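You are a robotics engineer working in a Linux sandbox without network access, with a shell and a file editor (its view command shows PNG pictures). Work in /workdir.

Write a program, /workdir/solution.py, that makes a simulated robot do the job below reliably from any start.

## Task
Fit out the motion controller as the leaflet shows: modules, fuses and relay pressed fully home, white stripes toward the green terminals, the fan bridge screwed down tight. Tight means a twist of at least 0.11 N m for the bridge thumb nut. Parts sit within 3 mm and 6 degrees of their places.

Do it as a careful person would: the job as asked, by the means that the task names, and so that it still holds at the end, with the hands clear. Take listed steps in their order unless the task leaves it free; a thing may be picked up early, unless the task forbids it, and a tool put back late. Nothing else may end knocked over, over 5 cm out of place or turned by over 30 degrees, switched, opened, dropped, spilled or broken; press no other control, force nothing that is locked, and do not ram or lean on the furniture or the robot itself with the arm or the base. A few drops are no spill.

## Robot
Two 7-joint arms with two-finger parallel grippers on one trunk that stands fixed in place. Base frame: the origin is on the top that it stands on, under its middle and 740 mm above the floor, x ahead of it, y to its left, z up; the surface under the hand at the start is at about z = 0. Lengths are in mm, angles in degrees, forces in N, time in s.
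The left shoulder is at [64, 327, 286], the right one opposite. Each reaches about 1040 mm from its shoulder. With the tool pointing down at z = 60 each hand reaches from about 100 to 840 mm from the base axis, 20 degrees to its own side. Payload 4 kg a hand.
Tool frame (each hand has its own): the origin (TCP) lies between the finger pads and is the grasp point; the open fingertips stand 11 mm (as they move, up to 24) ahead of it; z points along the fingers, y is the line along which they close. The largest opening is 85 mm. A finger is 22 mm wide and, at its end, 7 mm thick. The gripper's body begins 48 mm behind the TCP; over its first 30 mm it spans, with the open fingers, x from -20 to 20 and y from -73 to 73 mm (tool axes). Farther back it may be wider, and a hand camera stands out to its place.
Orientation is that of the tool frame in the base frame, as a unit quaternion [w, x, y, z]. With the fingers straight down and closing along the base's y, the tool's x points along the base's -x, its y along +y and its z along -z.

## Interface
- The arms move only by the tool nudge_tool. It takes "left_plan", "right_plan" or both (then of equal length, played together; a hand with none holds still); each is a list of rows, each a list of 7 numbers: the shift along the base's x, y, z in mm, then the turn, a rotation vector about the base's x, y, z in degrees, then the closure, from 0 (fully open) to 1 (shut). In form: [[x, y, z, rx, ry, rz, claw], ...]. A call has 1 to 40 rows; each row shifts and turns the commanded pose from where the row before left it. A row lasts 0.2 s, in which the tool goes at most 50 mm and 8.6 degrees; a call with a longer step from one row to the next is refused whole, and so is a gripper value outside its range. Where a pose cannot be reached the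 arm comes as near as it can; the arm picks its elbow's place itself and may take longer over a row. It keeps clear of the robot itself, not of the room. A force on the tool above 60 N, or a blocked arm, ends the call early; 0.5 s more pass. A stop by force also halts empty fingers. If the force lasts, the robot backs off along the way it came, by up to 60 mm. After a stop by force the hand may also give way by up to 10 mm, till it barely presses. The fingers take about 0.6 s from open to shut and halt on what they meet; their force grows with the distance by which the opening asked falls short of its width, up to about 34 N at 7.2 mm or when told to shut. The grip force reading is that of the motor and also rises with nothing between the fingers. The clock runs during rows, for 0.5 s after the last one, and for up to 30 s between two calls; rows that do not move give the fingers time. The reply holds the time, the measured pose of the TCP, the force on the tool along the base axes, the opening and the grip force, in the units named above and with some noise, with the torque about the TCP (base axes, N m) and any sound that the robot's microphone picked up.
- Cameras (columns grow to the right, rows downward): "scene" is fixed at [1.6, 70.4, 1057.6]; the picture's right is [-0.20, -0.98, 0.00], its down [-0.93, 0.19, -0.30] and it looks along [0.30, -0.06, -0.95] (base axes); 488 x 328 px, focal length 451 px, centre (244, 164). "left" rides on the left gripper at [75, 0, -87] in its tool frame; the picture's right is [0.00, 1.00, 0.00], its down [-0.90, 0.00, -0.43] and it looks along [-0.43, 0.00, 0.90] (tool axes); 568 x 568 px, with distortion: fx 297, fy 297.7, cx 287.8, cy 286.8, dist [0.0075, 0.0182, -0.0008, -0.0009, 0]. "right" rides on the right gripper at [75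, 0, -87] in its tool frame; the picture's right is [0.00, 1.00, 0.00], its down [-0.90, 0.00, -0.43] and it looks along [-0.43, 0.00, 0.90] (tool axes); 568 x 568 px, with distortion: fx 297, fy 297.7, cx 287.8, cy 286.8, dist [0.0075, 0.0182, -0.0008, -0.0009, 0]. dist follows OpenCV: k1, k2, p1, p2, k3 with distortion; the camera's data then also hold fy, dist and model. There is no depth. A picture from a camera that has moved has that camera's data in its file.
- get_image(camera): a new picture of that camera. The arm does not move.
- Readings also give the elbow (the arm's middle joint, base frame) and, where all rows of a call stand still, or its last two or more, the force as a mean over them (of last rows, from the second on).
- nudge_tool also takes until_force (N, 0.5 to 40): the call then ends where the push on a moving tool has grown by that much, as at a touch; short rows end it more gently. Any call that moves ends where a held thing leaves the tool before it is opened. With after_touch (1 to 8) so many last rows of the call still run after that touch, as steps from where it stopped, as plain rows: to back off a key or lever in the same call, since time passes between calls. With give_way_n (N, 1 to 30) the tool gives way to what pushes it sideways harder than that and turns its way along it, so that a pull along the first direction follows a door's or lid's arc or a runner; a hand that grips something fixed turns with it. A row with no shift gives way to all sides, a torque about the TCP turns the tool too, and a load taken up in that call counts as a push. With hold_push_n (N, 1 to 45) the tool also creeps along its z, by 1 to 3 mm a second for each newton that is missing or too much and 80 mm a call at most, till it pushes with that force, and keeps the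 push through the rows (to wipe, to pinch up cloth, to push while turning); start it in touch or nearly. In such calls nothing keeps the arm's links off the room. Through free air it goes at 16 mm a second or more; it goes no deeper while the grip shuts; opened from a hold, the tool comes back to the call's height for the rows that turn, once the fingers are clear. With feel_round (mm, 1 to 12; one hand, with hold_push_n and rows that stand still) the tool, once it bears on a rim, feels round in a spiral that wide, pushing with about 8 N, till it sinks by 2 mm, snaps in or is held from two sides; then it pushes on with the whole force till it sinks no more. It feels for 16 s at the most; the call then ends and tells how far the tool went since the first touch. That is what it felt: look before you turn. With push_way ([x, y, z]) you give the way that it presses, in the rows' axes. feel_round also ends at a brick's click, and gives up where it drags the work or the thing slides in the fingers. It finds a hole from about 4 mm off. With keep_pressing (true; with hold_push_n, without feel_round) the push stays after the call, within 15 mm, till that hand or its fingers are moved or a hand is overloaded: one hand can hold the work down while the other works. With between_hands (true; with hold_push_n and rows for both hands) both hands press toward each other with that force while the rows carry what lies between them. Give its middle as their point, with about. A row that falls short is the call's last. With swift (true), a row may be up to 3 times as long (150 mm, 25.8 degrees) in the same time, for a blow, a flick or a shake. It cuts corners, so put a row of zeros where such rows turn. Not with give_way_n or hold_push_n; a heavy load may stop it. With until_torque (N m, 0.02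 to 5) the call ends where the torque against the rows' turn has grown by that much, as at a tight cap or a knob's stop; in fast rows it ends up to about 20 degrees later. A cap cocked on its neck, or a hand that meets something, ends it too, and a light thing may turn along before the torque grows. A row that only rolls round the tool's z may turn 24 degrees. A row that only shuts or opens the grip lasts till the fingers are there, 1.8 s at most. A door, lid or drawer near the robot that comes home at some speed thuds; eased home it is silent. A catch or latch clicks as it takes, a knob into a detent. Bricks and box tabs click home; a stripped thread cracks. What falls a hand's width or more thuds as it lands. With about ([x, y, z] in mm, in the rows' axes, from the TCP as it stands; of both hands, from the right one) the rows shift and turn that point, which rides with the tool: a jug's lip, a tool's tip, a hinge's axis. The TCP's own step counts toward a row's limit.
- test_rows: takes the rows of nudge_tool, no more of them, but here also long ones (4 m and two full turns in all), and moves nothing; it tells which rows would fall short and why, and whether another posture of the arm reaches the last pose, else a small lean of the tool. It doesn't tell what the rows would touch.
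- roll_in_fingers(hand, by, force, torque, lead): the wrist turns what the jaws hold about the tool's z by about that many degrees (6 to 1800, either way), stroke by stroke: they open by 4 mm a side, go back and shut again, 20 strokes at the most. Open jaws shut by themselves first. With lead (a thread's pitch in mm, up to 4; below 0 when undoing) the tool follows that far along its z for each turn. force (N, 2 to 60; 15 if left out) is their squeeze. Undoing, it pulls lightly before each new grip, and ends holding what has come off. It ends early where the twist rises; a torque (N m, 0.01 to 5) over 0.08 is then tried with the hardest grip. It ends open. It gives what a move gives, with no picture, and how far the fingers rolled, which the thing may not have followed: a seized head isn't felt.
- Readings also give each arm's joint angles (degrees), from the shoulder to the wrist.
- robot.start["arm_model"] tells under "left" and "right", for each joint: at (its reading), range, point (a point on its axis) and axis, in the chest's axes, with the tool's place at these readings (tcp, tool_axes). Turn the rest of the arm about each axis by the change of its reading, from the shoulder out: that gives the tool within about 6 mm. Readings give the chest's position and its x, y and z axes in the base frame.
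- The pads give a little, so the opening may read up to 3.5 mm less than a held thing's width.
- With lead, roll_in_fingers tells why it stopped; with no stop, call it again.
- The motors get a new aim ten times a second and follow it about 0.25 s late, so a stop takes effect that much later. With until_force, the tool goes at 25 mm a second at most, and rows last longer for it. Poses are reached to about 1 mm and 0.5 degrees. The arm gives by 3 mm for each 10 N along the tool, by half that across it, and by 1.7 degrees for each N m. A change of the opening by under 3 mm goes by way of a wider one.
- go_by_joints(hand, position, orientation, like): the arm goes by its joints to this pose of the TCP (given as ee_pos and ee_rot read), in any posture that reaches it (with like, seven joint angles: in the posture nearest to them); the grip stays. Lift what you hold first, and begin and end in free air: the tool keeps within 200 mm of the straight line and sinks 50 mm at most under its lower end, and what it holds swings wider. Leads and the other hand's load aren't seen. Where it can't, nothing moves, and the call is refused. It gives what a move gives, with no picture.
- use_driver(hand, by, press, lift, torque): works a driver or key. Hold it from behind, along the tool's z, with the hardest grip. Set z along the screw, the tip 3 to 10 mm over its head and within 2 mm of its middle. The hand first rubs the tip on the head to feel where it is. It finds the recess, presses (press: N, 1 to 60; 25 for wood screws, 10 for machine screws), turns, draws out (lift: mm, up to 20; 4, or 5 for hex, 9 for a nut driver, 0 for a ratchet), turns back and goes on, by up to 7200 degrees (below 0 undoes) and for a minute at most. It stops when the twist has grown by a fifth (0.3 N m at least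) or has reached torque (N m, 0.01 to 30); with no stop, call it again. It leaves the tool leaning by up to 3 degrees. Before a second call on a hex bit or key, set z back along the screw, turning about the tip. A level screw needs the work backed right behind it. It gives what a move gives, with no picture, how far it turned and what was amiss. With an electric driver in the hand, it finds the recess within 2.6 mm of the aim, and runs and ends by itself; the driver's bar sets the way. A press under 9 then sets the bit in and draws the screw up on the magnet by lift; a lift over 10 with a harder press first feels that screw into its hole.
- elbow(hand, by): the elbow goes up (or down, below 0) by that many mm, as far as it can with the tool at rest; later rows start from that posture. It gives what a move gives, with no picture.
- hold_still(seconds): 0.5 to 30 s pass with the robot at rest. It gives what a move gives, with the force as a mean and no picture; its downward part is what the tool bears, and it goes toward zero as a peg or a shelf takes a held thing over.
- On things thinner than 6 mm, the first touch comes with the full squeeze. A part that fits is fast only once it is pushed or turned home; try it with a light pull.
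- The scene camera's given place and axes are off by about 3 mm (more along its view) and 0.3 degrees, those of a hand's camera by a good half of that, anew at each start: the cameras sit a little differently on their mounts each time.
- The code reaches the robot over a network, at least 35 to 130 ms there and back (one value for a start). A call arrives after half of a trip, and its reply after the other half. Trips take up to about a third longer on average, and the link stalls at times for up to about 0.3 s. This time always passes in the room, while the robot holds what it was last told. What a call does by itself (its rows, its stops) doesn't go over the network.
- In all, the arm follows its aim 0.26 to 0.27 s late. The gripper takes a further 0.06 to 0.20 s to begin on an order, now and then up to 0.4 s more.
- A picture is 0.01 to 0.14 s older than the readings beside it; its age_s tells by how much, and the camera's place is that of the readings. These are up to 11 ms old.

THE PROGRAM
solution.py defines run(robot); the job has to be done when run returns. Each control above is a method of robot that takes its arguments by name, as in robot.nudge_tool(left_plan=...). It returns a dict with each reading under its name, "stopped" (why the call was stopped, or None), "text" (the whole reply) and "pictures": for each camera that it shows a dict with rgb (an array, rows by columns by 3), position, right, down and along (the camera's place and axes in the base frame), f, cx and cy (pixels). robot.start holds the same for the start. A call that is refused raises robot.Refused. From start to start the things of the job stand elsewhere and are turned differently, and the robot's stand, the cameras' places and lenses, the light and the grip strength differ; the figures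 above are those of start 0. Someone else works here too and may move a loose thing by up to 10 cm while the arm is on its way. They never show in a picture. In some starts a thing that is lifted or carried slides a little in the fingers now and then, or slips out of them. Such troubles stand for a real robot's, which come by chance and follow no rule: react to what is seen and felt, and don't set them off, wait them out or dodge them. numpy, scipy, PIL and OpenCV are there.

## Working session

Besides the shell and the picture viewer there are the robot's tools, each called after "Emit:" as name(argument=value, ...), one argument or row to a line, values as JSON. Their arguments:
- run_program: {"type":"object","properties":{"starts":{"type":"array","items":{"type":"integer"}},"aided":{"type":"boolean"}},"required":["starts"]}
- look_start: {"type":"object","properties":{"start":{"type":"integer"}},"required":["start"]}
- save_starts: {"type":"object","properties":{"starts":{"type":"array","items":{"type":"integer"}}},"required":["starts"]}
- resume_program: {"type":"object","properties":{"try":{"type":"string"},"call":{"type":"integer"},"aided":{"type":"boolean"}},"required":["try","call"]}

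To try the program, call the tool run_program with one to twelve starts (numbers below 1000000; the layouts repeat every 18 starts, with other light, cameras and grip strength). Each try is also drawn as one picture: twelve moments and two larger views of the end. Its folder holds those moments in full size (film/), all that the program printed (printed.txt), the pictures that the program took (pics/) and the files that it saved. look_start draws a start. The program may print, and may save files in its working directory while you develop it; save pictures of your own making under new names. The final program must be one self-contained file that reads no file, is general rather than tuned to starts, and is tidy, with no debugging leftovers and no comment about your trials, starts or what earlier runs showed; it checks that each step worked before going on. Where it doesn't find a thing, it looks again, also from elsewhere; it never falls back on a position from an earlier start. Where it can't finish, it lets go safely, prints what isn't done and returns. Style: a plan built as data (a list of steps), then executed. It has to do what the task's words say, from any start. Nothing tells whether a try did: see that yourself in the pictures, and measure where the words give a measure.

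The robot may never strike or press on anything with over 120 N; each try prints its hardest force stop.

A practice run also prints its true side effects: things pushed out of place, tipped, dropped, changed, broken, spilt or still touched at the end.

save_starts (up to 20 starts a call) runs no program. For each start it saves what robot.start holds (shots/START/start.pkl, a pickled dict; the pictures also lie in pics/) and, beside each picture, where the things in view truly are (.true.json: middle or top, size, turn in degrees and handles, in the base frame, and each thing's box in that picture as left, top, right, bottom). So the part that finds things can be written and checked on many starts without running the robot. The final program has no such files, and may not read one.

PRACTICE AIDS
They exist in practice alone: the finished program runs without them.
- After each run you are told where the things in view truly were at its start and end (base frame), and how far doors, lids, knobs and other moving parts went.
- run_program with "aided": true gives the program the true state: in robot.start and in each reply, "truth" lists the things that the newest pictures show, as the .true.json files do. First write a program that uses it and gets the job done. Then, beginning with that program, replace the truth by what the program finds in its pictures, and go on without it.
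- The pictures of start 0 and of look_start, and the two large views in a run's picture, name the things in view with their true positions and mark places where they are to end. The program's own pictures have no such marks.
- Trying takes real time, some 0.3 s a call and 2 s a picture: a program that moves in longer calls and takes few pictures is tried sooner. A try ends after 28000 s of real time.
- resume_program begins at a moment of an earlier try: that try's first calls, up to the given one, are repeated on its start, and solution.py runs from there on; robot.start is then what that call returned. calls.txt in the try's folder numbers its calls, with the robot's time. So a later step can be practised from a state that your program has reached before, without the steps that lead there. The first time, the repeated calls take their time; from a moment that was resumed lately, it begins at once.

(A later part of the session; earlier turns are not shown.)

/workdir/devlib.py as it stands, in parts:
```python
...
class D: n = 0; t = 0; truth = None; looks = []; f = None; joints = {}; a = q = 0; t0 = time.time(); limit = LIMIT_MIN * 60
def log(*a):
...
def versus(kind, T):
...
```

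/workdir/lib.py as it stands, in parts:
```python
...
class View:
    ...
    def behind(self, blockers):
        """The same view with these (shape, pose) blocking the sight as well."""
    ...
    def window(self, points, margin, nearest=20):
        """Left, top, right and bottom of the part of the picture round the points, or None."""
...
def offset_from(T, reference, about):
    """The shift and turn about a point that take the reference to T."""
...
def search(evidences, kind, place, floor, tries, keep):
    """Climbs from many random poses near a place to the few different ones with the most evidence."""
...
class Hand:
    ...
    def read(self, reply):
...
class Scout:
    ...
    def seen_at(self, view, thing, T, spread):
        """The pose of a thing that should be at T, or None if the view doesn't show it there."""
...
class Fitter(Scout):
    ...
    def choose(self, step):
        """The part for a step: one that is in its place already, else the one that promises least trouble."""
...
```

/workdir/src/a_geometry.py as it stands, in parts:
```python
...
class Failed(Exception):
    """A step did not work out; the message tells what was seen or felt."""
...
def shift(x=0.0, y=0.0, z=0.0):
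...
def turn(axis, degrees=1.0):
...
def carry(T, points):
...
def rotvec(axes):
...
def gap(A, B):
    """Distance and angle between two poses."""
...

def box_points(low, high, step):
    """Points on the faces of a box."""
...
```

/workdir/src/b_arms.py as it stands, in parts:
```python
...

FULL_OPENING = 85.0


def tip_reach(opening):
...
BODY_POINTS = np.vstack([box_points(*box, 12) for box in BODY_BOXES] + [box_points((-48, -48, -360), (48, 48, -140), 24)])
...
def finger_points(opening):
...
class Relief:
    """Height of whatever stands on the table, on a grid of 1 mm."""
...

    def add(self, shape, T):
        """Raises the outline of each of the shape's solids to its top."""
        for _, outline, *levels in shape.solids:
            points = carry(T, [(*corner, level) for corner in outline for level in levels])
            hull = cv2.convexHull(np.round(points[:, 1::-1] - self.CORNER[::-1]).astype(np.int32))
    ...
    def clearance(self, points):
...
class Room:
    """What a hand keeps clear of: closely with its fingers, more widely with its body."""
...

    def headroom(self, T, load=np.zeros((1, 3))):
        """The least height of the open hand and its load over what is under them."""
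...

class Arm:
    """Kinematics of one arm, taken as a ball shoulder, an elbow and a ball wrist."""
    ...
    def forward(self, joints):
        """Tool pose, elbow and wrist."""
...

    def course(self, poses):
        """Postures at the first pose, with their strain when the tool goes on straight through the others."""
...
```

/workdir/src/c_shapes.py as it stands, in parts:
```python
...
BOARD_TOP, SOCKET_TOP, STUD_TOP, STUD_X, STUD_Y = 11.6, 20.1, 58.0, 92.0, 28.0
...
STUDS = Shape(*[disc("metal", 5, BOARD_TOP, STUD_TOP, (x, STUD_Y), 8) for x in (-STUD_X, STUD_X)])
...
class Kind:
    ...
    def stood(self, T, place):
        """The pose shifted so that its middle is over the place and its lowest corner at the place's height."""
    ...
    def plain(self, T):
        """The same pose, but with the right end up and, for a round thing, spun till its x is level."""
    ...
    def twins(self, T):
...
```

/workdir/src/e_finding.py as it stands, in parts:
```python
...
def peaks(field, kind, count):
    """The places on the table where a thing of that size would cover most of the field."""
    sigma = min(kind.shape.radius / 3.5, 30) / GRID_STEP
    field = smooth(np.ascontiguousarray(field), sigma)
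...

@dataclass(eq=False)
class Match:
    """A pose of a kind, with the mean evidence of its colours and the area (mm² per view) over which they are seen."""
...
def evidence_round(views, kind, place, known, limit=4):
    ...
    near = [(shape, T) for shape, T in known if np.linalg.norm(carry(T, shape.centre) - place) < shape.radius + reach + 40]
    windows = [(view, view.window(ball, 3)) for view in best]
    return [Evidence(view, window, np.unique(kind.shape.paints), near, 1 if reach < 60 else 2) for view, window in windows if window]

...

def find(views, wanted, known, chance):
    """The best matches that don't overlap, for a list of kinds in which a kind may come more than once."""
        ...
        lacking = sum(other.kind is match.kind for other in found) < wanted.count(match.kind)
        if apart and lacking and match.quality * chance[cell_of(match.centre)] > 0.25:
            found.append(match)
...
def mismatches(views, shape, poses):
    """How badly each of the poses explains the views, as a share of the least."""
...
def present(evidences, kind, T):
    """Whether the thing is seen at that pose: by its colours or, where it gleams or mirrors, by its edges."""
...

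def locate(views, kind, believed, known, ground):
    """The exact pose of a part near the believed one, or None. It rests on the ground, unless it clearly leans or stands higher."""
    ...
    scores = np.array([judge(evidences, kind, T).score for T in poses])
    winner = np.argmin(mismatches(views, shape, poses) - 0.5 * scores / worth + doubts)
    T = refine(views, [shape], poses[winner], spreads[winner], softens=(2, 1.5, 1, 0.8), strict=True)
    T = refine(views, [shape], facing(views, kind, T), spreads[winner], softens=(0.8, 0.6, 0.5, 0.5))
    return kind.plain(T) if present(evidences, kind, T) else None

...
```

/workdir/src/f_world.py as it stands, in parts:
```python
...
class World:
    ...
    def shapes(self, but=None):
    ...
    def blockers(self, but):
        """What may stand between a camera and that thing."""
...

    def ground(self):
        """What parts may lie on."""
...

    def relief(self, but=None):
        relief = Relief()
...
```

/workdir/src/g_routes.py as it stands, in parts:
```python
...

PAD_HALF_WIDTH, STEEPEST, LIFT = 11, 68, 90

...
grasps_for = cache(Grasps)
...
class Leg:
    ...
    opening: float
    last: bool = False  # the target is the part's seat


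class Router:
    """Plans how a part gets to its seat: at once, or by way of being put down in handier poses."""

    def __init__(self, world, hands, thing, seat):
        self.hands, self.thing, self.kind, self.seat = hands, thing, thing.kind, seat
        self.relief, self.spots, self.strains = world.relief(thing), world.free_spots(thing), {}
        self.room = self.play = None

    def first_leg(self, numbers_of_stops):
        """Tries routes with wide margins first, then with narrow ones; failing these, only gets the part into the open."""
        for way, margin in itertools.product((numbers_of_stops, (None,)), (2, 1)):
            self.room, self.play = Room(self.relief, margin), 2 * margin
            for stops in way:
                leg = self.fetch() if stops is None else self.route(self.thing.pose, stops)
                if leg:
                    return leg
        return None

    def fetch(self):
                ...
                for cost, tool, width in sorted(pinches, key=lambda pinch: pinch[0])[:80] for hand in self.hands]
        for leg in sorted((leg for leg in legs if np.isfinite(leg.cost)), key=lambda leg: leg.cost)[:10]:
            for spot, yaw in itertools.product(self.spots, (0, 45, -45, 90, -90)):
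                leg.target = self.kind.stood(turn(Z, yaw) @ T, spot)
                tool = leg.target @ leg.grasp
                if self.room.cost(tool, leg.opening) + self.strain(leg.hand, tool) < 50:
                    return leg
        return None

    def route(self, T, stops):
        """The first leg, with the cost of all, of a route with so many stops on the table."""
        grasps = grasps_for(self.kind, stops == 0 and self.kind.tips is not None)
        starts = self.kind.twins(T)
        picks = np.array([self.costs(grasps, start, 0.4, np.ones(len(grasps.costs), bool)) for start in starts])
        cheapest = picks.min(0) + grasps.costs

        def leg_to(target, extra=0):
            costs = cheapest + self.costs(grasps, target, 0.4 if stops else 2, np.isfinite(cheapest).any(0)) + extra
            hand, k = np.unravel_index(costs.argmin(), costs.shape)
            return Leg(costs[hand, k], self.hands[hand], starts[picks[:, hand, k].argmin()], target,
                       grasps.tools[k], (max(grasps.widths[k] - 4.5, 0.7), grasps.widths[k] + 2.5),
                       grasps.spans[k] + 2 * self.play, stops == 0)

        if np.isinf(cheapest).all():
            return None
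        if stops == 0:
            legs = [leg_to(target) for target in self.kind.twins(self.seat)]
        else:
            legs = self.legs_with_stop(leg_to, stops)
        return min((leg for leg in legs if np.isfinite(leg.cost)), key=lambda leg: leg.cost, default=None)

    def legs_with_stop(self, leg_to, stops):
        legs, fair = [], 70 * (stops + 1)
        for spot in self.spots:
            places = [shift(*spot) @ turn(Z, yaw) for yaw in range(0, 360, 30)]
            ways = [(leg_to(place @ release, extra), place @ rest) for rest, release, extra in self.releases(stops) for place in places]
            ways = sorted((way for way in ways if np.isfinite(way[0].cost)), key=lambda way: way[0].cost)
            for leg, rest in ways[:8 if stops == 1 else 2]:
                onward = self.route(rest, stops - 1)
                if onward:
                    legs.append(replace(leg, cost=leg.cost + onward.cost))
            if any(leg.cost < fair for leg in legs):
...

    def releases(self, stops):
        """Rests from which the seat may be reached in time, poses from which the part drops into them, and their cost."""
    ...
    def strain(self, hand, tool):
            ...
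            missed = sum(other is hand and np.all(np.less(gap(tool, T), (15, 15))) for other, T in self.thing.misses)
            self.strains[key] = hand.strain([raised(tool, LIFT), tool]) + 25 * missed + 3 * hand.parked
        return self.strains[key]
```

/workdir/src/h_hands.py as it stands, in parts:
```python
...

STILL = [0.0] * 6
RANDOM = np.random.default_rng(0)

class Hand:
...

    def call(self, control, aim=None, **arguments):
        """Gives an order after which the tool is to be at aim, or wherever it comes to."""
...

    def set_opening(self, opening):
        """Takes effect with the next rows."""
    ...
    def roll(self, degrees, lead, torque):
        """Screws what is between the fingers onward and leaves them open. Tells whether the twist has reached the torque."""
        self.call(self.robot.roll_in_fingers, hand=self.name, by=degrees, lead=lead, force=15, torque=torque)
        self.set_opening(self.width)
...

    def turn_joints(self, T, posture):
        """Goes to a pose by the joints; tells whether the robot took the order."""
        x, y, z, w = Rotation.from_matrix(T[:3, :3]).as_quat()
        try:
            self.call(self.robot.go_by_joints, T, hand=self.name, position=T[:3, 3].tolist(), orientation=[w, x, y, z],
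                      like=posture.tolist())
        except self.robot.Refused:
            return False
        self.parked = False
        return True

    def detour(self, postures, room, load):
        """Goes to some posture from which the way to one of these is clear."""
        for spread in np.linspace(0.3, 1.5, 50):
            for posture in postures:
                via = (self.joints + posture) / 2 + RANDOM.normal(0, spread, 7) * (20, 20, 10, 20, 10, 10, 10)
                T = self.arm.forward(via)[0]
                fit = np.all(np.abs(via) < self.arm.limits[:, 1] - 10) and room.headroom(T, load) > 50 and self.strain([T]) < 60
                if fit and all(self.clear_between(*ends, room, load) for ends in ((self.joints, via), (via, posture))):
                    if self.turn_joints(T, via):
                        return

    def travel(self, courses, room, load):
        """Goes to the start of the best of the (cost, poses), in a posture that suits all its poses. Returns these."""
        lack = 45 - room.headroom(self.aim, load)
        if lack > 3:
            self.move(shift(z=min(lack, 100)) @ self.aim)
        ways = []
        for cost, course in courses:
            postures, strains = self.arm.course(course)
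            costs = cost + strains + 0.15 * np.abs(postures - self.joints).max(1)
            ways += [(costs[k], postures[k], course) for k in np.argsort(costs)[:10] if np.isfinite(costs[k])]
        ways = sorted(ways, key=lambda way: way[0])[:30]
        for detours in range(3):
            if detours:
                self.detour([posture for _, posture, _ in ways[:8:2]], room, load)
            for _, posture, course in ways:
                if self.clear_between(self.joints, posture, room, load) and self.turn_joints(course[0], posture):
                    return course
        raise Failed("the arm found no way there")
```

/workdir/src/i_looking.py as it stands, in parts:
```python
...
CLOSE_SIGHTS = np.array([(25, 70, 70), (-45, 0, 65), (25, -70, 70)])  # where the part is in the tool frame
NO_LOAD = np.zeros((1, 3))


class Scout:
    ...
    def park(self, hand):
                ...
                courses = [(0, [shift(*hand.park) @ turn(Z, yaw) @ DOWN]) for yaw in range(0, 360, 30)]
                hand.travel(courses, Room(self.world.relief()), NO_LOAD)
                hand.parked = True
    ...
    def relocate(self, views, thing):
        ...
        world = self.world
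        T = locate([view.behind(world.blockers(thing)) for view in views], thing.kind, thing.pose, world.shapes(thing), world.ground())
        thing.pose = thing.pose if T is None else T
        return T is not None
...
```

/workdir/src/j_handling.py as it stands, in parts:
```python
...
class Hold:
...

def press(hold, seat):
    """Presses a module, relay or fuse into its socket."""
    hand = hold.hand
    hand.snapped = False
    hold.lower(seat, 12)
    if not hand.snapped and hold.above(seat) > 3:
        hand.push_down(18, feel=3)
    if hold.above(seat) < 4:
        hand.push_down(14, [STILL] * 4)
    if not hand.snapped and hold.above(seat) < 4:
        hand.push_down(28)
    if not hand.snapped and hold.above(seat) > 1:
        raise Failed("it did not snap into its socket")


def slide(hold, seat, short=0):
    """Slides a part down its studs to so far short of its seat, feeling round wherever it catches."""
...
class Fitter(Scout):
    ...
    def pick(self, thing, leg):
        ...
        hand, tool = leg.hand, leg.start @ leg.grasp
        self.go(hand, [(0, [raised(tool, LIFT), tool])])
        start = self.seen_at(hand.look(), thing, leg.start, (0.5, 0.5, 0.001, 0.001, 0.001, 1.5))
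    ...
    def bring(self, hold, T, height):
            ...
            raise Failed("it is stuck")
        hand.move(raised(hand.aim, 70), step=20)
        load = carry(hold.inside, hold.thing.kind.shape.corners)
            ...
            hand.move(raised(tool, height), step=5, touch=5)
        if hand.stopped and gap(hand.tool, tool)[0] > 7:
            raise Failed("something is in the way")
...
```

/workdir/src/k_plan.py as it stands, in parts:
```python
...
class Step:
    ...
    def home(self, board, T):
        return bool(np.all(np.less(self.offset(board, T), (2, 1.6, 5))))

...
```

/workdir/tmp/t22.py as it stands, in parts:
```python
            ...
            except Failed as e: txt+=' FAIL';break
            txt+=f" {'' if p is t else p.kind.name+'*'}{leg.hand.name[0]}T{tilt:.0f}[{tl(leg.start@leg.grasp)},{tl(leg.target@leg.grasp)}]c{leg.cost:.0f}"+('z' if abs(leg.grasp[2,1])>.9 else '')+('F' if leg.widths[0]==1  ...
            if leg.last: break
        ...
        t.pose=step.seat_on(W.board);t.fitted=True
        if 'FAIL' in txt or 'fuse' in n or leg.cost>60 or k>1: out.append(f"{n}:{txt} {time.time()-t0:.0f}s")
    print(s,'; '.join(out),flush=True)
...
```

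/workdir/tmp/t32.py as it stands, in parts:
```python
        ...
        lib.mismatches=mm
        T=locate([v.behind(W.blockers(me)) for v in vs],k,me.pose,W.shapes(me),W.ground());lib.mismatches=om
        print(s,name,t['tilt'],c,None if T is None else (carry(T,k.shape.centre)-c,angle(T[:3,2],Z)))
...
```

```bash
cd /workdir; python3 - <<'EOF'
import glob,re,numpy as np,collections
np.set_printoptions(suppress=True,linewidth=200,precision=1)
low=collections.defaultdict(list);chk=collections.defaultdict(list);inh=collections.defaultdict(list);feel=collections.Counter();brd=[]
for f in sorted(glob.glob('runs/014_*/log.txt')):
    L=open(f).read().split('\n');part=None
    for i,l in enumerate(L):
        if '=====' in l: part=l.split('===== ')[1].split(' (')[0].split()[-1];after=False;snap=False
        if 'snap' in l and '   . ' in l: snap=True
        if ' lowered ' in l: low[part].append(np.array(l.split('[')[1][:-1].split(),float));after=True
        if 'feel_round' in l: feel[part]+=1
        m=re.search(r'in hand \[(.*?)\].*err \[(.*?)\]',l)
        if m: inh[part].append(np.r_[np.array(m[1].split(),float),np.array(m[2].split(),float)])
        m=re.search(r'seen (.*) \[(.*?)\]',l)
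        if m and m[1]=='controller': brd.append(np.array(m[2].split(),float))
        if m and after and m[1]!='controller':
            chk[part].append(np.array(m[2].split(),float))
            if not snap and part not in('spacer','bridge'): print('nosnap',f,l[:90])
for k in low: print(k,len(low[k]),'feel',feel[k],'lowered mean',np.mean(low[k],0),'max',np.abs(low[k]).max(0),'| check dz',np.percentile(np.array(chk[k])[:,2],[0,50,100]),'tilt',np.abs(chk[k]).max(0)[3:])
for k in inh: a=np.array(inh[k]);print(k,len(a),'corr max',np.abs(a[:,:6]).max(0),'err rms',np.sqrt((a[:,6:]**2).mean(0)),'max',np.abs(a[:,6:]).max(0))
print('board',np.abs(brd).max(0),np.std(brd,0))
EOF
sed -n '/===== fan bridge/,$p' runs/014_start17/log.txt | cut -c1-190 | grep -v "REFUSED" | tail -24
```

```text
nosnap runs/014_start17/log.txt  587   1608 seen yellow fuse [ 0.  -0.  -2.2  0.3 -0.4 -0.2] q1.4 a0.00
driver 59 feel 1 lowered mean [-0.   0.3  0.7] max [1.4 1.  3.6] | check dz [-0.9  0.2  1.5] tilt [1.7 1.6 1.3]
fuse 12 feel 0 lowered mean [0.  0.1 0.5] max [0.6 1.  1.6] | check dz [-2.2  0.2  0.6] tilt [1.1 1.3 0.5]
relay 3 feel 0 lowered mean [-0.1  0.9  0.2] max [0.2 1.2 0.7] | check dz [-0.5 -0.1  0.4] tilt [0.7 2.6 0.8]
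radio 3 feel 0 lowered mean [-0.   0.8  0.1] max [0.5 1.2 0.4] | check dz [-0.7 -0.5 -0.3] tilt [0.6 1.3 0.4]
processor 2 feel 2 lowered mean [0.3 0.9 4.1] max [0.3 1.2 5. ] | check dz [0.5 0.9 1.3] tilt [0.9 0.6 0.3]
spacer 2 feel 0 lowered mean [-0.2  0.4  0.2] max [0.4 0.5 0.3] | check dz [-0.7 -0.3  0.1] tilt [0.2 0.5 0. ]
bridge 1 feel 0 lowered mean [0.4 0.4 0.2] max [0.4 0.4 0.2] | check dz [-0.1 -0.1 -0.1] tilt [0.2 1.6 0.1]
driver 59 corr max [2.2 0.3 3.2 0.2 1.3 0.4] err rms [0.4 0.6 0.7] max [1.4 1.8 2.7]
fuse 57 corr max [1.7 0.4 2.8 0.5 0.7 1.1] err rms [0.4 0.4 0.8] max [2.4 0.7 5.3]
relay 3 corr max [0.7 0.3 0.4 0.2 2.3 0.2] err rms [0.5 0.4 0.9] max [0.7 0.6 1. ]
radio 3 corr max [0.7 0.1 0.1 0.1 0.1 0.3] err rms [0.3 0.4 0.5] max [0.4 0.6 0.7]
processor 2 corr max [0.5 0.2 0.4 0.  1.3 0. ] err rms [0.4 0.1 1.3] max [0.5 0.2 1.7]
spacer 2 corr max [0.5 0.1 0.3 0.4 0.4 0. ] err rms [0.4 0.3 0.4] max [0.4 0.4 0.6]
bridge 1 corr max [0.1 0.  0.5 0.1 0.7 0. ] err rms [0.6 0.3 0.3] max [0.6 0.3 0.3]
board [0.8 0.7 0.  0.  0.  0.4] [0.3 0.2 0.  0.  0.  0.1]
 720   1887 leg right last c11 tilts 15,0 w36-43 o48.6 grasp [-0.  -0.  28.1] 0s
 721   1900    . go_by r  [ 407.9 -378.3  126.9] F [ 1.4 -0.4  0.1] w 85.4  14s
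 722   1900 seen fan bridge [ 0.2  0.2  0.   0.  -0.   0. ] q1.6 a0.00
 723   1902    . nudge r  [ 408.  -378.5  126.9] F [-0.5 -0.8  0.3] w 48.2  
 724   1903    . nudge r  [ 410.5 -376.4   73. ] F [-0.1  0.4  0.8] w 48.2  
 725   1906    . nudge r {'until_force': 4} [ 412.3 -375.3   37.3] F [ 0.9 -0.1  0.2] w 48.2  
 726   1908    . nudge r  [ 412.4 -375.4   37.4] F [0.9 0.  0. ] w 40.0  
 727   1909    . nudge r {'until_force': 5} [ 412.8 -375.5   46.9] F [ 0.4  0.1 -1.1] w 40.0  
 728   1911    . nudge r  [ 410.4 -377.7  116.1] F [ 0.6  0.1 -0.8] w 40.0  
 729   1914    . go_by r  [369.7 -45.9 160.4] F [ 0.1 -0.5 -0.6] w 40.0  4s
 730   1916    . nudge r  [369.  -46.5 115.9] F [-0.3  0.7  0. ] w 40.0  
 731   1918    . nudge r {'until_force': 5} [368.4 -45.8  98.6] F [ 0.1  0.3 -0.8] w 40.0  
 732   1918 in hand [-0.1  0.  -0.5  0.1  0.7  0. ] [368.6 -45.7  78.3] T1 yaw-89 | err [0.6 0.3 0.3] true T1 yaw-89.0
 732   1918 seen controller [-0.2 -0.1  0.  -0.  -0.   0.2] q2.0 a0.00
 733   1921    . nudge r  [369.5 -46.2  90.1] F [ 0.2  1.6 -1.1] w 40.0  
 734   1923    . nudge r {'until_force': 4} [369.7 -46.4  69.6] F [-0.4 -0.5  0. ] w 40.0 ['stopped in row 9 (right hand): the force on the tool changed by as muc'] 
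 734   1923 lowered [0.4 0.4 0.2]
 734   1923 release [ 0.4 -0.1 -0.1]
 735   1924    . nudge r  [369.7 -46.4  69.5] F [ 0.5 -0.4  0.9] w 48.7  
 736   1926    . nudge r  [370.3 -46.9 135. ] F [ 0.3  0.6 -0.8] w 48.7  
 737   1928    . nudge r  [370.4 -46.9 134.9] F [ 0.1  0.6 -0.1] w 84.6  
 738   1928 seen controller [ 0.3  0.1  0.  -0.   0.  -0.2] q1.9 a0.00
 738   1928 seen fan bridge [ 0.2 -0.4 -0.1  0.2  1.6 -0.1] q1.2 a0.00
 738   1928 ===== thumb nut (first stud) 251 MB
```

```bash
cd /workdir; grep -h "   \. " runs/014_*/log.txt runs/013_*/log.txt | grep "\['" | sed -E "s/^ *[0-9]+ +[0-9]+ +\. //; s/\[[-0-9. ]+\] F \[[-0-9. ]+\] w [-0-9.]+//; s/row [0-9]+/row N/; s/\((left|right) hand\)//; s/ [lr] / /; s/[0-9]+s$//" | sort | uniq -c | sort -rn | cut -c1-230 | head -24
```

```text
     54 nudge {'until_force': 2.5}  ['stopped in row N : the force on the tool changed by as much'] 
     44 nudge {'until_force': 2.5}  ['stopped in row N : the force on the tool changed by as muc'] 
     34 nudge {'until_force': 12}  ['heard: snap', 'stopped in row N : the force on the tool changed by as much'] 
     25 nudge {'until_force': 12}  ['heard: snap', 'stopped in row N : the force on the tool changed by as muc'] 
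     11 nudge {'until_force': 12}  ['stopped in row N : the force on the tool changed by as much'] 
     10 nudge {'hold_push_n': 14}  ['heard: snap'] 
      9 nudge {'until_force': 12}  ['heard: snap'] 
      9 nudge {'until_force': 12}  ['heard: snap', "stopped in row N : the force on the tool changed by as much as was asked; the commanded pose now lies on the row's line, as far along as the tool got"] 
      4 nudge {'until_force': 4}  ['stopped in row N : the force on the tool changed by as muc'] 
      3 go_by   ['stopped : the held thing left the tool; the commanded pose'] 
      3 go_by   ['heard: thud', 'stopped : the held thing left the tool; the commanded pose'] 
      2 nudge {'until_force': 5}  ['stopped in row N : the force on the tool changed by as much'] 
      2 nudge {'hold_push_n': 25}  ['heard: snap'] 
      2 go_by   ['stopped : the held thing left the tool; the commanded pose '] 
      1 nudge {'until_force': 5}  ['stopped in row N : the held thing left the tool; the commanded pose is now the measured one'] 
      1 nudge {'until_force': 5}  ['stopped in row N : the held thing left the tool; the comman'] 
      1 nudge {'until_force': 4}  ['stopped in row N : the force on the tool changed by as mu'] 
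      1 nudge {'until_force': 12}  ['stopped in row N : the force on the tool changed by as muc'] 
      1 nudge {'hold_push_n': 9, 'feel_round': 3}  ['the right tool went since the first touch: [-0.6, -0.7, -34.1]', 'stopped in row N : it sank and bears again, or is held from two sides; the commanded pose is now the measured o
      1 nudge {'hold_push_n': 9, 'feel_round': 3}  ['the left tool went since the first touch: [0.9, 0.0, -33.8]', 'stopped in row N : it sank and bears again, or is held from two sides; the commanded pose is now the measured one'
      1 nudge {'hold_push_n': 18, 'feel_round': 3}  ['the right tool went since the first touch: [-0.2, -0.1, -3.7]', 'heard: snap', 'stopped in row N : it sank and bears again, or is held fro'] 
      1 nudge {'hold_push_n': 18, 'feel_round': 3}  ['the left tool went since the first touch: [1.4, 0.8, -6.3]', 'heard: snap', 'stopped in row N : it sank and bears again, or is held from two sides; the commanded pose is now th
      1 nudge {'hold_push_n': 18, 'feel_round': 3}  ['the left tool went since the first touch: [0.1, 0.6, -2.6]', 'heard: snap', 'stopped in row N : it sank and bears again, or is held from'] 
      1 nudge {'hold_push_n': 18, 'feel_round': 3}  ['the left tool went since the first touch: [-0.3, 0.2, -2.7]', 'heard: snap', 'stopped in row N : it sank and bears again, or is held from'] 
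```

```bash
cd /workdir; cp -r src tmp/src_v1; python - <<'EOF'
def sub(p,old,new,count=1):
    s=open('src/'+p).read();assert s.count(old)>=1,(p,old);open('src/'+p,'w').write(s.replace(old,new,count))
def between(p,a,b,new):
    s=open('src/'+p).read();i=s.index(a);j=s.index(b,i) if b else len(s);open('src/'+p,'w').write(s[:i]+new+s[j:])

sub('a_geometry.py','def box_points(','''def arc(start, end, long_way):
    """Poses 12 mm or 2.7 degrees apart on the straight line from start to end, spinning about the vertical the short or long way."""
    change = end[:3, :3] @ start[:3, :3].T
    spin = np.degrees(np.arctan2(change[1, 0] - change[0, 1], change[0, 0] + change[1, 1]))
    lean = rotvec(turn(Z, -spin)[:3, :3] @ change)
    spin -= 360 * long_way * np.sign(spin)
    way = end[:3, 3] - start[:3, 3]
    count = int(max(np.linalg.norm(way) / 12, np.hypot(spin, np.linalg.norm(lean)) / 2.7)) + 2
    return [pose(start[:3, 3] + share * way, (turn(Z, share * spin) @ turn(lean, share) @ start)[:3, :3])
            for share in np.linspace(0, 1, count)]


def every(count, path):
    """The end of a path and every so many poses on the way there."""
    return [*path[count:-1:count], path[-1]]


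def box_points(''')

between('b_arms.py','    def add(self, shape, T):','            points = carry(T, [(*corner','''    def add(self, shape, T, below=np.inf):
        """Raises the outline of each of the shape's solids, or of those that end below a height, to its top."""
        for _, outline, *levels in (solid for solid in shape.solids if solid[3] < below):
''')
between('b_arms.py','    def headroom(self','class Arm:','''    def headroom(self, T, load=NO_LOAD, floor=0):
        """The least height of the open hand and its load over what is under them, or over the floor."""
        points = carry(T, np.vstack([BODY_POINTS, finger_points(0)[::3], finger_points(85)[::3], load]))
        return min(self.wide.clearance(points), points[:, 2].min() - floor)

    def lifts(self, path, load):
        """How far each pose of a path must be raised to pass over what is known, and over any part that may lie there."""
        lacks = np.array([15 - self.headroom(T, load, 35) for T in path])
        apart = np.abs(np.arange(len(path))[:, None] - np.arange(len(path)))
        return np.maximum((lacks - 7 * np.maximum(apart - 2, 0)).max(1), 0)


''')
sub('b_arms.py','FULL_OPENING = 85.0\n','FULL_OPENING = 85.0\nNO_LOAD = np.zeros((1, 3))\n')
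between('b_arms.py','    def course(self, poses):',None,'''    def follow(self, joints, poses):
        """The postures that these come to as the tool goes straight through the poses, and the most strain on the way."""
        strain = np.zeros(len(joints))
        for T in poses:
            choices, more = self.postures(T)
            steps = np.linalg.norm((joints[:, None] - choices) * (0.6, 1, 0.6, 1, 0.8, 1, 0.8), axis=2) + 1e3 * np.isinf(more)
            strain = np.where(steps.min(1) < 70, np.maximum(strain, more[steps.argmin(1)]), np.inf)
            joints = choices[steps.argmin(1)]
            if np.isinf(strain).all():
                break
        return joints, strain

    def course(self, poses):
        """Postures at the first pose, with their strain when the tool goes on straight through the others."""
        first, strain = self.postures(poses[0])
        return first, np.maximum(strain, self.follow(first, poses[1:])[1])
''')
sub('i_looking.py','NO_LOAD = np.zeros((1, 3))\n','')

# hands
between('h_hands.py','    def call(self','    def set_opening','''    def call(self, control, aim=None, may_stop=False, **arguments):
        """Gives an order after which the tool is to be at aim, or wherever it comes to."""
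        reply = control(**{name: value for name, value in arguments.items() if value is not None})
        self.read(reply)
        self.stopped, self.text = reply["stopped"], reply["text"]
        self.snapped |= "snap" in self.text
        self.aim = self.tool if self.stopped or aim is None else aim
        if self.stopped and "left the tool" in self.stopped:
            raise Failed("it slipped out of the fingers")
        if self.stopped and not may_stop:
            raise Failed(self.stopped)

    def plan(self, rows):
        return {self.name + "_plan": [[*map(float, row), self.claw] for row in rows]}

    def nudge(self, rows, aim=None, **options):
        self.call(self.robot.nudge_tool, aim, any(options.values()), **self.plan(rows), **options)

    def rows_through(self, poses, step, twist=8.4):
        """Rows that take the tool straight from pose to pose, none of them longer than the step and the twist."""
        rows = []
        for start, end in zip([self.aim, *poses], poses):
            row = np.r_[end[:3, 3] - start[:3, 3], rotvec(end[:3, :3] @ start[:3, :3].T)]
            count = int(max(np.linalg.norm(row[:3]) / step, np.linalg.norm(row[3:]) / twist)) + 1
            rows += [row / count] * count
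        return rows

    def move(self, *poses, step=48, touch=None):
        """Goes straight through the poses, by so much a row. With touch, it ends where it meets that force."""
        rows = self.rows_through(poses, step)
        for first in range(0, len(rows), MOST_ROWS - 1):
            self.nudge(rows[first:first + MOST_ROWS - 1] + [STILL], poses[-1], until_force=touch)
            if self.stopped:
                break

    def in_reach(self, poses):
        """Whether the robot could take the tool straight through the poses."""
        try:
            return "fall short" not in self.robot.test_rows(**self.plan(self.rows_through(poses, 2000, 180)))["text"]
        except self.robot.Refused:
            return False

''')
sub('h_hands.py','STILL = [0.0] * 6\n','STILL, MOST_ROWS = [0.0] * 6, 40\n')
sub('h_hands.py','self.call(self.robot.roll_in_fingers, hand=','self.call(self.robot.roll_in_fingers, may_stop=True, hand=')
between('h_hands.py','    def turn_joints(',None,'''    def turn_joints(self, T, posture):
        """Goes to a pose by the joints; tells whether the robot took the order."""
        x, y, z, w = Rotation.from_matrix(T[:3, :3]).as_quat()
        try:
            self.call(self.robot.go_by_joints, T, hand=self.name, position=T[:3, 3].tolist(), orientation=[w, x, y, z],
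                      like=posture.tolist())
        except self.robot.Refused:
            return False
        return True

    def swing(self, course, room, load, posture):
        """Goes to the start of a course by the joints, if that way is clear."""
        lack = 45 - room.headroom(self.aim, load)
        if lack > 3:
            self.move(shift(z=min(lack, 100)) @ self.aim)
        return self.clear_between(self.joints, posture, room, load) and self.turn_joints(course[0], posture)

    def glide(self, course, room, load, long_way):
        """Goes to the start of a course on a straight line, low over what is in between, if all of it is in reach."""
        line = arc(self.aim, course[0], long_way)
        lifts = room.lifts(line, load)
        path = [shift(z=lift) @ T for lift, T in zip(lifts, line)]
        if lifts.max() > 200 or not self.in_reach([path[0], *every(9, path), *course]):
            return False
        self.move(path[0], *every(3, path), course[0])
        if self.claw == 1 and np.all(np.less(gap(self.tool, course[0]), (5, 3))):
            return True
        return self.turn_joints(course[0], self.joints) or np.all(np.less(gap(self.tool, course[0]), (3, 2)))

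    def detour(self, postures, room, load):
        """Goes to some posture from which the way to one of these is clear."""
        for spread in np.linspace(0.3, 1.5, 50):
            for posture in postures:
                via = (self.joints + posture) / 2 + RANDOM.normal(0, spread, 7) * (20, 20, 10, 20, 10, 10, 10)
                T = self.arm.forward(via)[0]
                fit = np.all(np.abs(via) < self.arm.limits[:, 1] - 10) and 50 < room.headroom(T, load) < 250 and self.strain([T]) < 60
                if fit and all(self.clear_between(*ends, room, load) for ends in ((self.joints, via), (via, posture))):
                    if self.turn_joints(T, via):
                        return

    def ways(self, courses):
        """(Cost, course, posture) for swings and (cost, course, long way) for glides. A load is rather glided than swung."""
        swings, glides = [], []
        for cost, course in courses:
            postures, strains = self.arm.course(course)
            costs = cost + strains + 0.15 * np.abs(postures - self.joints).max(1) + (200 if self.claw == 1 else 15)
            swings += [(costs[k], course, postures[k]) for k in np.argsort(costs)[:10] if np.isfinite(costs[k])]
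            for long_way in (False, True) if np.isfinite(strains).any() else ():
                line = arc(self.aim, course[0], long_way)
                joints, on_the_way = self.arm.follow(self.joints[None], every(9, line))
                strain = 0.2 * on_the_way + self.arm.follow(joints, course)[1]
                glides.append((cost + min(strain.item(), 150) + 0.15 * len(line), course, long_way))
        return sorted(swings, key=lambda way: way[0])[:30], sorted(glides, key=lambda way: way[0])[:4]

    def travel(self, courses, room, load=NO_LOAD):
        """Goes to the start of the best of the (cost, poses), in a posture that suits all its poses. Returns these."""
        self.parked = False
        for _ in range(3):
            swings, glides = self.ways(courses)
            ways = [(way, self.swing) for way in swings] + [(way, self.glide) for way in glides]
            for (_, course, manner), go in sorted(ways, key=lambda way: way[0][0]):
                if go(course, room, load, manner):
                    return course
            self.detour([posture for _, _, posture in swings[:8:2]], room, load)
        raise Failed("the arm found no way there")
''')
sub('i_looking.py','hand.travel(courses, Room(self.world.relief()), NO_LOAD)','hand.travel(courses, Room(self.world.relief()))',2)

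# routes
sub('g_routes.py','PAD_HALF_WIDTH, STEEPEST, LIFT = 11, 68, 90','PAD_HALF_WIDTH, STEEPEST, HOVER, LIFT = 11, 68, 90, 40')
sub('g_routes.py','hand.strain([raised(tool, LIFT), tool])','hand.strain([raised(tool, HOVER), tool])')
sub('g_routes.py','''    last: bool = False  # the target is the part's seat
''','''    last: bool = False  # the target is the part's seat

    @cached_property
    def courses(self):
        """(Cost, tool poses) from over the start on: gliding to the target either way round or, at a price, not at all."""
        pick, place = self.start @ self.grasp, self.target @ self.grasp
        lines = [arc(raised(pick, LIFT), raised(place, LIFT), long_way) for long_way in (False, True)]
        ahead = [(0.05 * len(line), [*every(9, line), place]) for line in lines] + [(120, [])]
        return [(cost, [raised(pick, HOVER), pick, *poses]) for cost, poses in ahead]

    @cached_property
    def whole_cost(self):
        return self.cost + 0.5 * min(cost + self.hand.strain(course) for cost, course in self.courses)


def best_legs(legs, count):
    """The cheapest legs, with the way from start to target counted in."""
    legs = sorted((leg for leg in legs if np.isfinite(leg.cost)), key=lambda leg: leg.cost)
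    return sorted(legs[:2 * count + 2], key=lambda leg: leg.whole_cost)[:count]
''')
between('g_routes.py','        for leg in sorted((leg for leg in legs if np.isfinite(leg.cost)), key=lambda leg: leg.cost)[:10]:','    def releases(','''        for leg in sorted((leg for leg in legs if np.isfinite(leg.cost)), key=lambda leg: leg.cost)[:10]:
            ends = []
            for spot, yaw in itertools.product(self.spots, (0, 45, -45, 90, -90)):
                target = self.kind.stood(turn(Z, yaw) @ T, spot)
                cost = self.room.cost(target @ leg.grasp, leg.opening) + self.strain(leg.hand, target @ leg.grasp)
                ends += [replace(leg, target=target, cost=cost + len(ends))] * bool(cost < 50)
            if ends:
                return best_legs(ends, 1)[0]
        return None

    def route(self, T, stops):
        """The first leg, with the cost of all, of a route with so many stops on the table."""
        grasps = grasps_for(self.kind, stops == 0 and self.kind.tips is not None)
        starts = self.kind.twins(T)
        picks = np.array([self.costs(grasps, start, 0.4, np.ones(len(grasps.costs), bool)) for start in starts])
        cheapest = picks.min(0) + grasps.costs

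        def legs_to(target, extra=0):
            costs = cheapest + self.costs(grasps, target, 0.4 if stops else 2, np.isfinite(cheapest).any(0)) + extra
            return [Leg(costs[h, k], self.hands[h], starts[picks[:, h, k].argmin()], target, grasps.tools[k],
                        (max(grasps.widths[k] - 4.5, 0.7), grasps.widths[k] + 2.5), grasps.spans[k] + 2 * self.play, stops == 0)
                    for h, k in enumerate(costs.argmin(1))]

        if np.isinf(cheapest).all():
            return None
        if stops == 0:
            legs = [leg for target in self.kind.twins(self.seat) for leg in legs_to(target)]
        else:
            legs = self.legs_with_stop(legs_to, stops)
        return next(iter(best_legs(legs, 1)), None)

    def legs_with_stop(self, legs_to, stops):
        legs, fair = [], 80 * (stops + 1)
        for spot in self.spots:
            places = [shift(*spot) @ turn(Z, yaw) for yaw in range(0, 360, 30)]
            rests = {leg: place @ rest for rest, release, extra in self.releases(stops) for place in places
                     for leg in legs_to(place @ release, extra)}
            for leg in best_legs(rests, 10 if stops == 1 else 2):
                onward = self.route(rests[leg], stops - 1)
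                if onward:
                    legs.append(replace(leg, cost=leg.cost + onward.whole_cost))
            if any(leg.whole_cost < fair for leg in best_legs(legs, 1)):
                break
            fair += 15
        return legs

''')
sub('g_routes.py','@dataclass\nclass Leg','@dataclass(eq=False)\nclass Leg')

# handling
sub('j_handling.py','self.go(hand, [(0, [raised(tool, LIFT), tool])])','self.go(hand, leg.courses)')
between('j_handling.py','        hand.move(raised(hand.aim, 70), step=20)','        if hand.stopped and gap(hand.tool, tool)[0] > 7','''        hand.move(raised(hand.aim, LIFT - 10), step=15)
        shape = hold.thing.kind.shape
        load = carry(hold.inside, box_points(shape.low, shape.high, 10))
        hand.travel([(0, [raised(tool, max(height, LIFT)), tool])], Room(self.world.relief(hold.thing)), load)
        if not hold.firm:
            raise Failed("it slipped out of the fingers")
        if height < LIFT:
            hand.move(raised(tool, height), step=5, touch=5)
''')
between('j_handling.py','def press(','def slide(','''def press(hold, seat):
    """Presses a module, relay or fuse into its socket. One that is in it already may have snapped before."""
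    hand, fresh = hold.hand, hold.above(seat) > 2
    hand.snapped = False
    hold.lower(seat, 12)
    if not hand.snapped and hold.above(seat) > 3:
        hand.push_down(18, feel=3)
    if hold.above(seat) < 4:
        hand.push_down(14, [STILL] * 4)
    if not hand.snapped and hold.above(seat) < 4:
        hand.push_down(28)
    if not hand.snapped and (fresh or hold.above(seat) > 1):
        raise Failed("it did not snap into its socket")


''')
sub('k_plan.py','np.less(self.offset(board, T), (2, 1.6, 5))','np.less(np.abs(self.offset(board, T)), (2, 1.6, 5))')

# finding
sub('e_finding.py','''    windows = [(view, view.window(ball, 3)) for view in best]
''','''    windows = [(view, view.window(ball, 3) or (view.whole if kind.flat else None)) for view in best]
''')
sub('e_finding.py','def locate(views, kind, believed, known, ground):','def locate(views, kind, believed, known, ground, floor):')
sub('e_finding.py','''    winner = np.argmin(mismatches(views, shape, poses) - 0.5 * scores / worth + doubts)
''','''    sunk = np.array([max(-floor.clearance(carry(T, shape.corners)) - 1.2, 0) for T in poses])
    winner = np.argmin(mismatches(views, shape, poses) - 0.5 * scores / worth + doubts + 0.5 * sunk)
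''')
sub('e_finding.py','return kind.plain(T) if present(evidences, kind, T) else None','return kind.plain(T) if present(evidences, kind, T) and not taken(carry(T, shape.centre), known) else None')
sub('e_finding.py','def find(views, wanted','''def taken(place, known):
    """Whether the middle of a known part is there."""
    return any(shape is not STUDS and shape.radius < 50 and np.linalg.norm(carry(T, shape.centre) - place) < 7 for shape, T in known)


def find(views, wanted''')
sub('e_finding.py','shape is not STUDS and shape.radius','shape.radius')
sub('e_finding.py','if apart and lacking and match.quality','if apart and lacking and not taken(match.centre, known) and match.quality')
between('f_world.py','    def ground(self):','    def relief(','''    def ground(self, below=np.inf):
        """What parts may lie on, as far as it ends below that height."""
        relief = Relief()
        for thing in self.things:
            if thing.kind.flat or (thing.fitted and np.isinf(below)):
                relief.add(thing.kind.shape, thing.pose, below)
        return relief

''')
sub('i_looking.py','''        T = locate([view.behind(world.blockers(thing)) for view in views], thing.kind, thing.pose, world.shapes(thing), world.ground())
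''','''        views = [view.behind(world.blockers(thing)) for view in views]
        T = locate(views, thing.kind, thing.pose, world.shapes(thing), world.ground(), world.ground(BOARD_TOP + 1))
''')
EOF
sed -i 's/W.ground())/W.ground(),W.ground(12.6))/' tmp/t31.py tmp/t32.py; sed -i 's/c{leg.cost:.0f}"/c{leg.cost:.0f}+{leg.whole_cost-leg.cost:.0f}"/; s/or leg.cost>60 or k>1/or leg.whole_cost>50 or k>0/' tmp/t22.py; bash tools/dev.sh; grep -n LIFT src/*.py | cut -c1-140
export OMP_NUM_THREADS=1; (timeout 550 python tmp/t22.py 12 6 0 2 3 4 > tmp/a.txt 2>&1 &  timeout 550 python tmp/t22.py 5 9 10 13 16 17 > tmp/b.txt 2>&1; wait); cat tmp/a.txt tmp/b.txt
```

```text
src/g_routes.py:5:PAD_HALF_WIDTH, STEEPEST, HOVER, LIFT = 11, 68, 90, 40
src/g_routes.py:83:        lines = [arc(raised(pick, LIFT), raised(place, LIFT), long_way) for long_way in (False, True)]
src/j_handling.py:106:        hand.move(raised(hand.aim, LIFT - 10), step=15)
src/j_handling.py:109:        hand.travel([(0, [raised(tool, max(height, LIFT)), tool])], Room(self.world.relief(hold.thing)), load)
src/j_handling.py:112:        if height < LIFT:
12 purple driver: rT108[-38,58]c91+7@348,342 lT0[0,0]c22+4 3s; blue fuse: lT87[-7,-7]c100+0@369,342 rT87[57,-30]c67+13 6s; yellow fuse: lT87[-15,-15]c3+0zF@282,342 lT87[57,-30]c64+14 4s; relay: lT90[-20,-20]c130+2@426,342 rT90[-30,60]c43+60@420,342 lT0[0,0]c8+1 8s; spacer: rT1[-31,-30]c50+0@264,-522 rT0[0,0]c20+4 4s; thumb nut: rT0[-10,-10]c34+0@366,-537 rT0[0,0]c14+1 6s
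6 red driver: rT0[-30,-30]c44+1@417,-639 rT0[0,0]c17+1 6s; purple driver: lT108[-38,58]c98+7@441,-99 lT0[0,0]c31+15 1s; blue fuse: lT87[-37,50]c46+4 0s; yellow fuse: lT1[1,0]c14+1 1s; spacer: lT1[1,0]c60+14 1s; thumb nut: rT0[0,0]c31+0@447,-126 lT0[0,0]c14+0 7s; thumb nut: rT0[0,0]c71+1@447,-126 lT0[0,0]c41+14 21s
0 purple driver: lT0[-30,-30]c67+1@318,501 lT0[0,0]c20+20 3s; blue fuse: rT87[57,-30]c69+19 0s; yellow fuse: lT87[-37,50]c40+60 0s; relay: lT0[-20,-20]c40+0@282,492 lT0[0,0]c14+8 2s; thumb nut: rT17[7,-10]c66+2@321,-363 rT0[0,0]c34+11 9s
2 purple driver: lT0[-20,-20]c45+1@282,291 rT0[0,0]c14+4 7s; blue fuse: lT87[-3,-3]c85+3@390,294 rT87[57,-30]c57+10 6s; yellow fuse: rT87[-3,-3]c118+12@282,291 lT87[57,-30]c49+17 4s; relay: lT90[0,0]c61+1@420,294 lT90[-40,50]c44+6@417,294 lT0[0,0]c8+1 4s; spacer: lT0[0,0]c38+12 1s; thumb nut: rT179[50,-40]c119+9@384,-561 rT90[-30,60]c56+9@384,-561 rT0[0,0]c14+1 11s
3 red driver: rT180[-30,42]c107+4@420,303 lT108[-38,58]c67+11@420,303 lT0[0,0]c10+1 4s; purple driver: lT0[0,0]c43+18 0s; blue fuse: lT87[-3,-3]c78+1@420,303 rT87[57,-30]c45+13 4s; yellow fuse: lT87[33,33]c108+5@285,351 rT87[57,-30]c48+6 3s; relay: lT68[-12,10]c68+1@420,303 lT90[50,-40]c47+5@420,303 lT0[0,0]c8+1 6s; processor: lT21[-9,-30]c45+1@282,294 rT0[0,0]c13+2 5s; thumb nut: lT0[-20,-20]c83+1@177,-195 lT0[0,0]c47+18 5s
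4 blue fuse: lT87[-3,-3]c118+1@390,192 lT87[57,-30]c81+20 4s; yellow fuse: lT87[57,-30]c55+8 1s; radio: rT0[0,0]c52+20 0s; spacer: lT1[21,20]c38+1@348,192 rT0[0,0]c15+1 6s
285 MB
5 red driver: lT0[-20,-20]c87+1@282,444 lT0[0,0]c48+21 5s; blue fuse: lT87[-7,-7]c113+2@273,444 lT87[67,-20]c72+18 11s; yellow fuse: lT87[57,-30]c55+22 2s; fan bridge: rT4[-13,-10]c37+0@315,-453 rT0[0,0]c16+5 4s; thumb nut: rT0[-30,-30]c76+1@291,-438 rT0[0,0]c46+18 8s
9 purple driver: rT97[13,13]c111+2@378,291 lT97[-37,48]c80+5@378,291 lT0[0,0]c18+2 11s; blue fuse: lT87[-37,50]c42+9 1s; yellow fuse: rT87[-37,50]c43+5 1s; relay: lT7[-3,-10]c23+0@378,291 lT0[0,0]c9+1 7s; radio: rT180[-20,53]c141+15@291,294 lT107[-47,61]c98+5@294,294 rT0[0,0]c11+1 7s; thumb nut: rT179[-40,50]c134+5@387,-564 rT90[50,-40]c75+6@387,-564 rT0[0,0]c29+9 13s
10 purple driver: lT0[-30,-30]c95+0@282,441 lT0[0,0]c49+20 4s; purple driver: lT180[60,-23]c116+5@420,444 lT97[57,-28]c69+7@420,444 lT0[0,0]c17+2 7s; blue fuse: rT87[7,7]c118+10@171,72 rT87[57,-30]c68+9 4s; yellow fuse: rT87[47,-40]c73+6 0s; spacer: rT1[-30,-30]c43+1@417,-411 rT0[0,0]c15+1 5s
13 red driver: lT0[0,0]c38+4@420,540 lT0[0,0]c17+1 6s; red driver: lT0[-10,-10]c28+0@384,555 lT0[0,0]c10+1 7s; purple driver: lT0[0,0]c50+20 0s; purple driver: lT0[-30,-30]c75+0@252,516 lT0[0,0]c29+20 4s; blue fuse: lT87[-3,-3]c89+1@486,510 rT87[67,-20]c58+13 11s; yellow fuse: lT87[47,-40]c55+4 1s; radio: lT180[-20,53]c112+8@420,495 lT107[-37,58]c70+6@417,495 lT0[0,0]c10+1 6s
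16 purple driver: lT0[-30,-30]c38+1@420,579 lT0[0,0]c12+1 5s; red driver: lT0[-10,-10]c28+1@411,585 lT0[0,0]c10+1 5s; purple driver: lT0[0,0]c18+61 0s; blue fuse: rT87[-7,-7]c143+3@300,-372 rT87[67,-20]c101+19 11s; yellow fuse: lT87[-3,-3]c82+3@375,543 rT87[57,-30]c45+16 4s; relay: lT90[40,40]c141+4@375,543 lT90[-30,60]c90+14@375,543 lT0[0,0]c18+15 3s; thumb nut: lT0[0,0]c53+20 1s; thumb nut: lT0[0,0]c58+16 1s
17 red driver: rT0[0,0]c45+19 0s; purple driver: lT0[-20,-20]c56+0@282,471 lT0[0,0]c30+12 5s; purple driver: lT97[-37,60]c74+6@444,387 lT0[0,0]c17+1 2s; blue fuse: lT87[67,-20]c53+7 0s; yellow fuse: lT87[-3,-3]c79+2@444,387 rT87[57,-30]c42+11 5s
308 MB
```

```bash
cd /workdir; cat > tmp/t34.py <<'EOF'
import sys;sys.path.insert(0,'tools')
from replay import *
ims=[];labs=[]
def relocate(run,n,name,half=30):
    r=Run(run);f=r.at(n);ks=[k for k in sorted(r.looks) if k<=n][-3:];vs=[r.view(k) for k in ks];t=f.choose(r.step)
    ok=f.relocate(vs,t);print(run,n,ok,versus(t.kind,t.pose),'q%.1f a%.2f'%(D.q,D.a))
    for v in vs: ims.append(outline(v,t.kind.shape,t.pose,half=half));labs.append(f'{run[4:]} {n}')
relocate('014_start17',151,'red driver');relocate('014_start17',567,'yellow fuse')
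for run,n in (('014_start17',415),('014_start6',427),('014_start16',330),('014_start12',0),('014_start2',0),('014_start13',0),('014_start8',0)):
    r=Run(run)
    if not n: n=int([l for l in open(r.dir+'/log.txt') if 'controller None' in l][0].split()[0])
    f=r.at(n);v=r.view(n);b=f.world.board;T=f.seen_at(v,b,b.pose,(0.7,0.7,.001,.001,.001,.4));print(run,n,None if T is None else offset_from(T,b.pose,b.centre),'q%.1f a%.2f'%(D.q,D.a))
    if len(ims)<12: ims.append(cv2.resize(bright(v.rgb*v.camera.gain*255,230),(220,220)));labs.append(f'{run[4:]} {n}')
montage(ims,'tmp/m.png',6,1,labs)
EOF
OMP_NUM_THREADS=1 python tmp/t34.py
```

```text
014_start17 151 True [353.32  69.36  11.05] T0 yaw-129 | err [-4.68 -0.64  3.05] true T98 yaw-1.0 q1.0 a0.00
014_start17 567 True [281.49  26.    21.75] T0 yaw-86 | err [ 0.49  1.   -0.25] true T180 yaw-87.0 q1.1 a0.00
014_start17 415 [-0.08 -0.13 -0.    0.   -0.    0.13] q1.8 a0.00
014_start6 427 [-0.3  -0.52  0.   -0.    0.   -0.08] q1.6 a0.00
014_start16 330 [ 0.04 -0.09 -0.    0.   -0.    0.04] q2.0 a0.00
014_start12 310 [-0.18 -0.2   0.    0.    0.   -0.23] q2.0 a0.00
014_start2 288 [-0.33 -0.33  0.    0.   -0.   -0.25] q1.9 a0.00
014_start13 277 [ 0.17 -0.12  0.   -0.   -0.    0.21] q1.3 a0.00
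014_start8 311 [ 0.44 -0.05  0.    0.   -0.   -0.04] q1.9 a0.00
```

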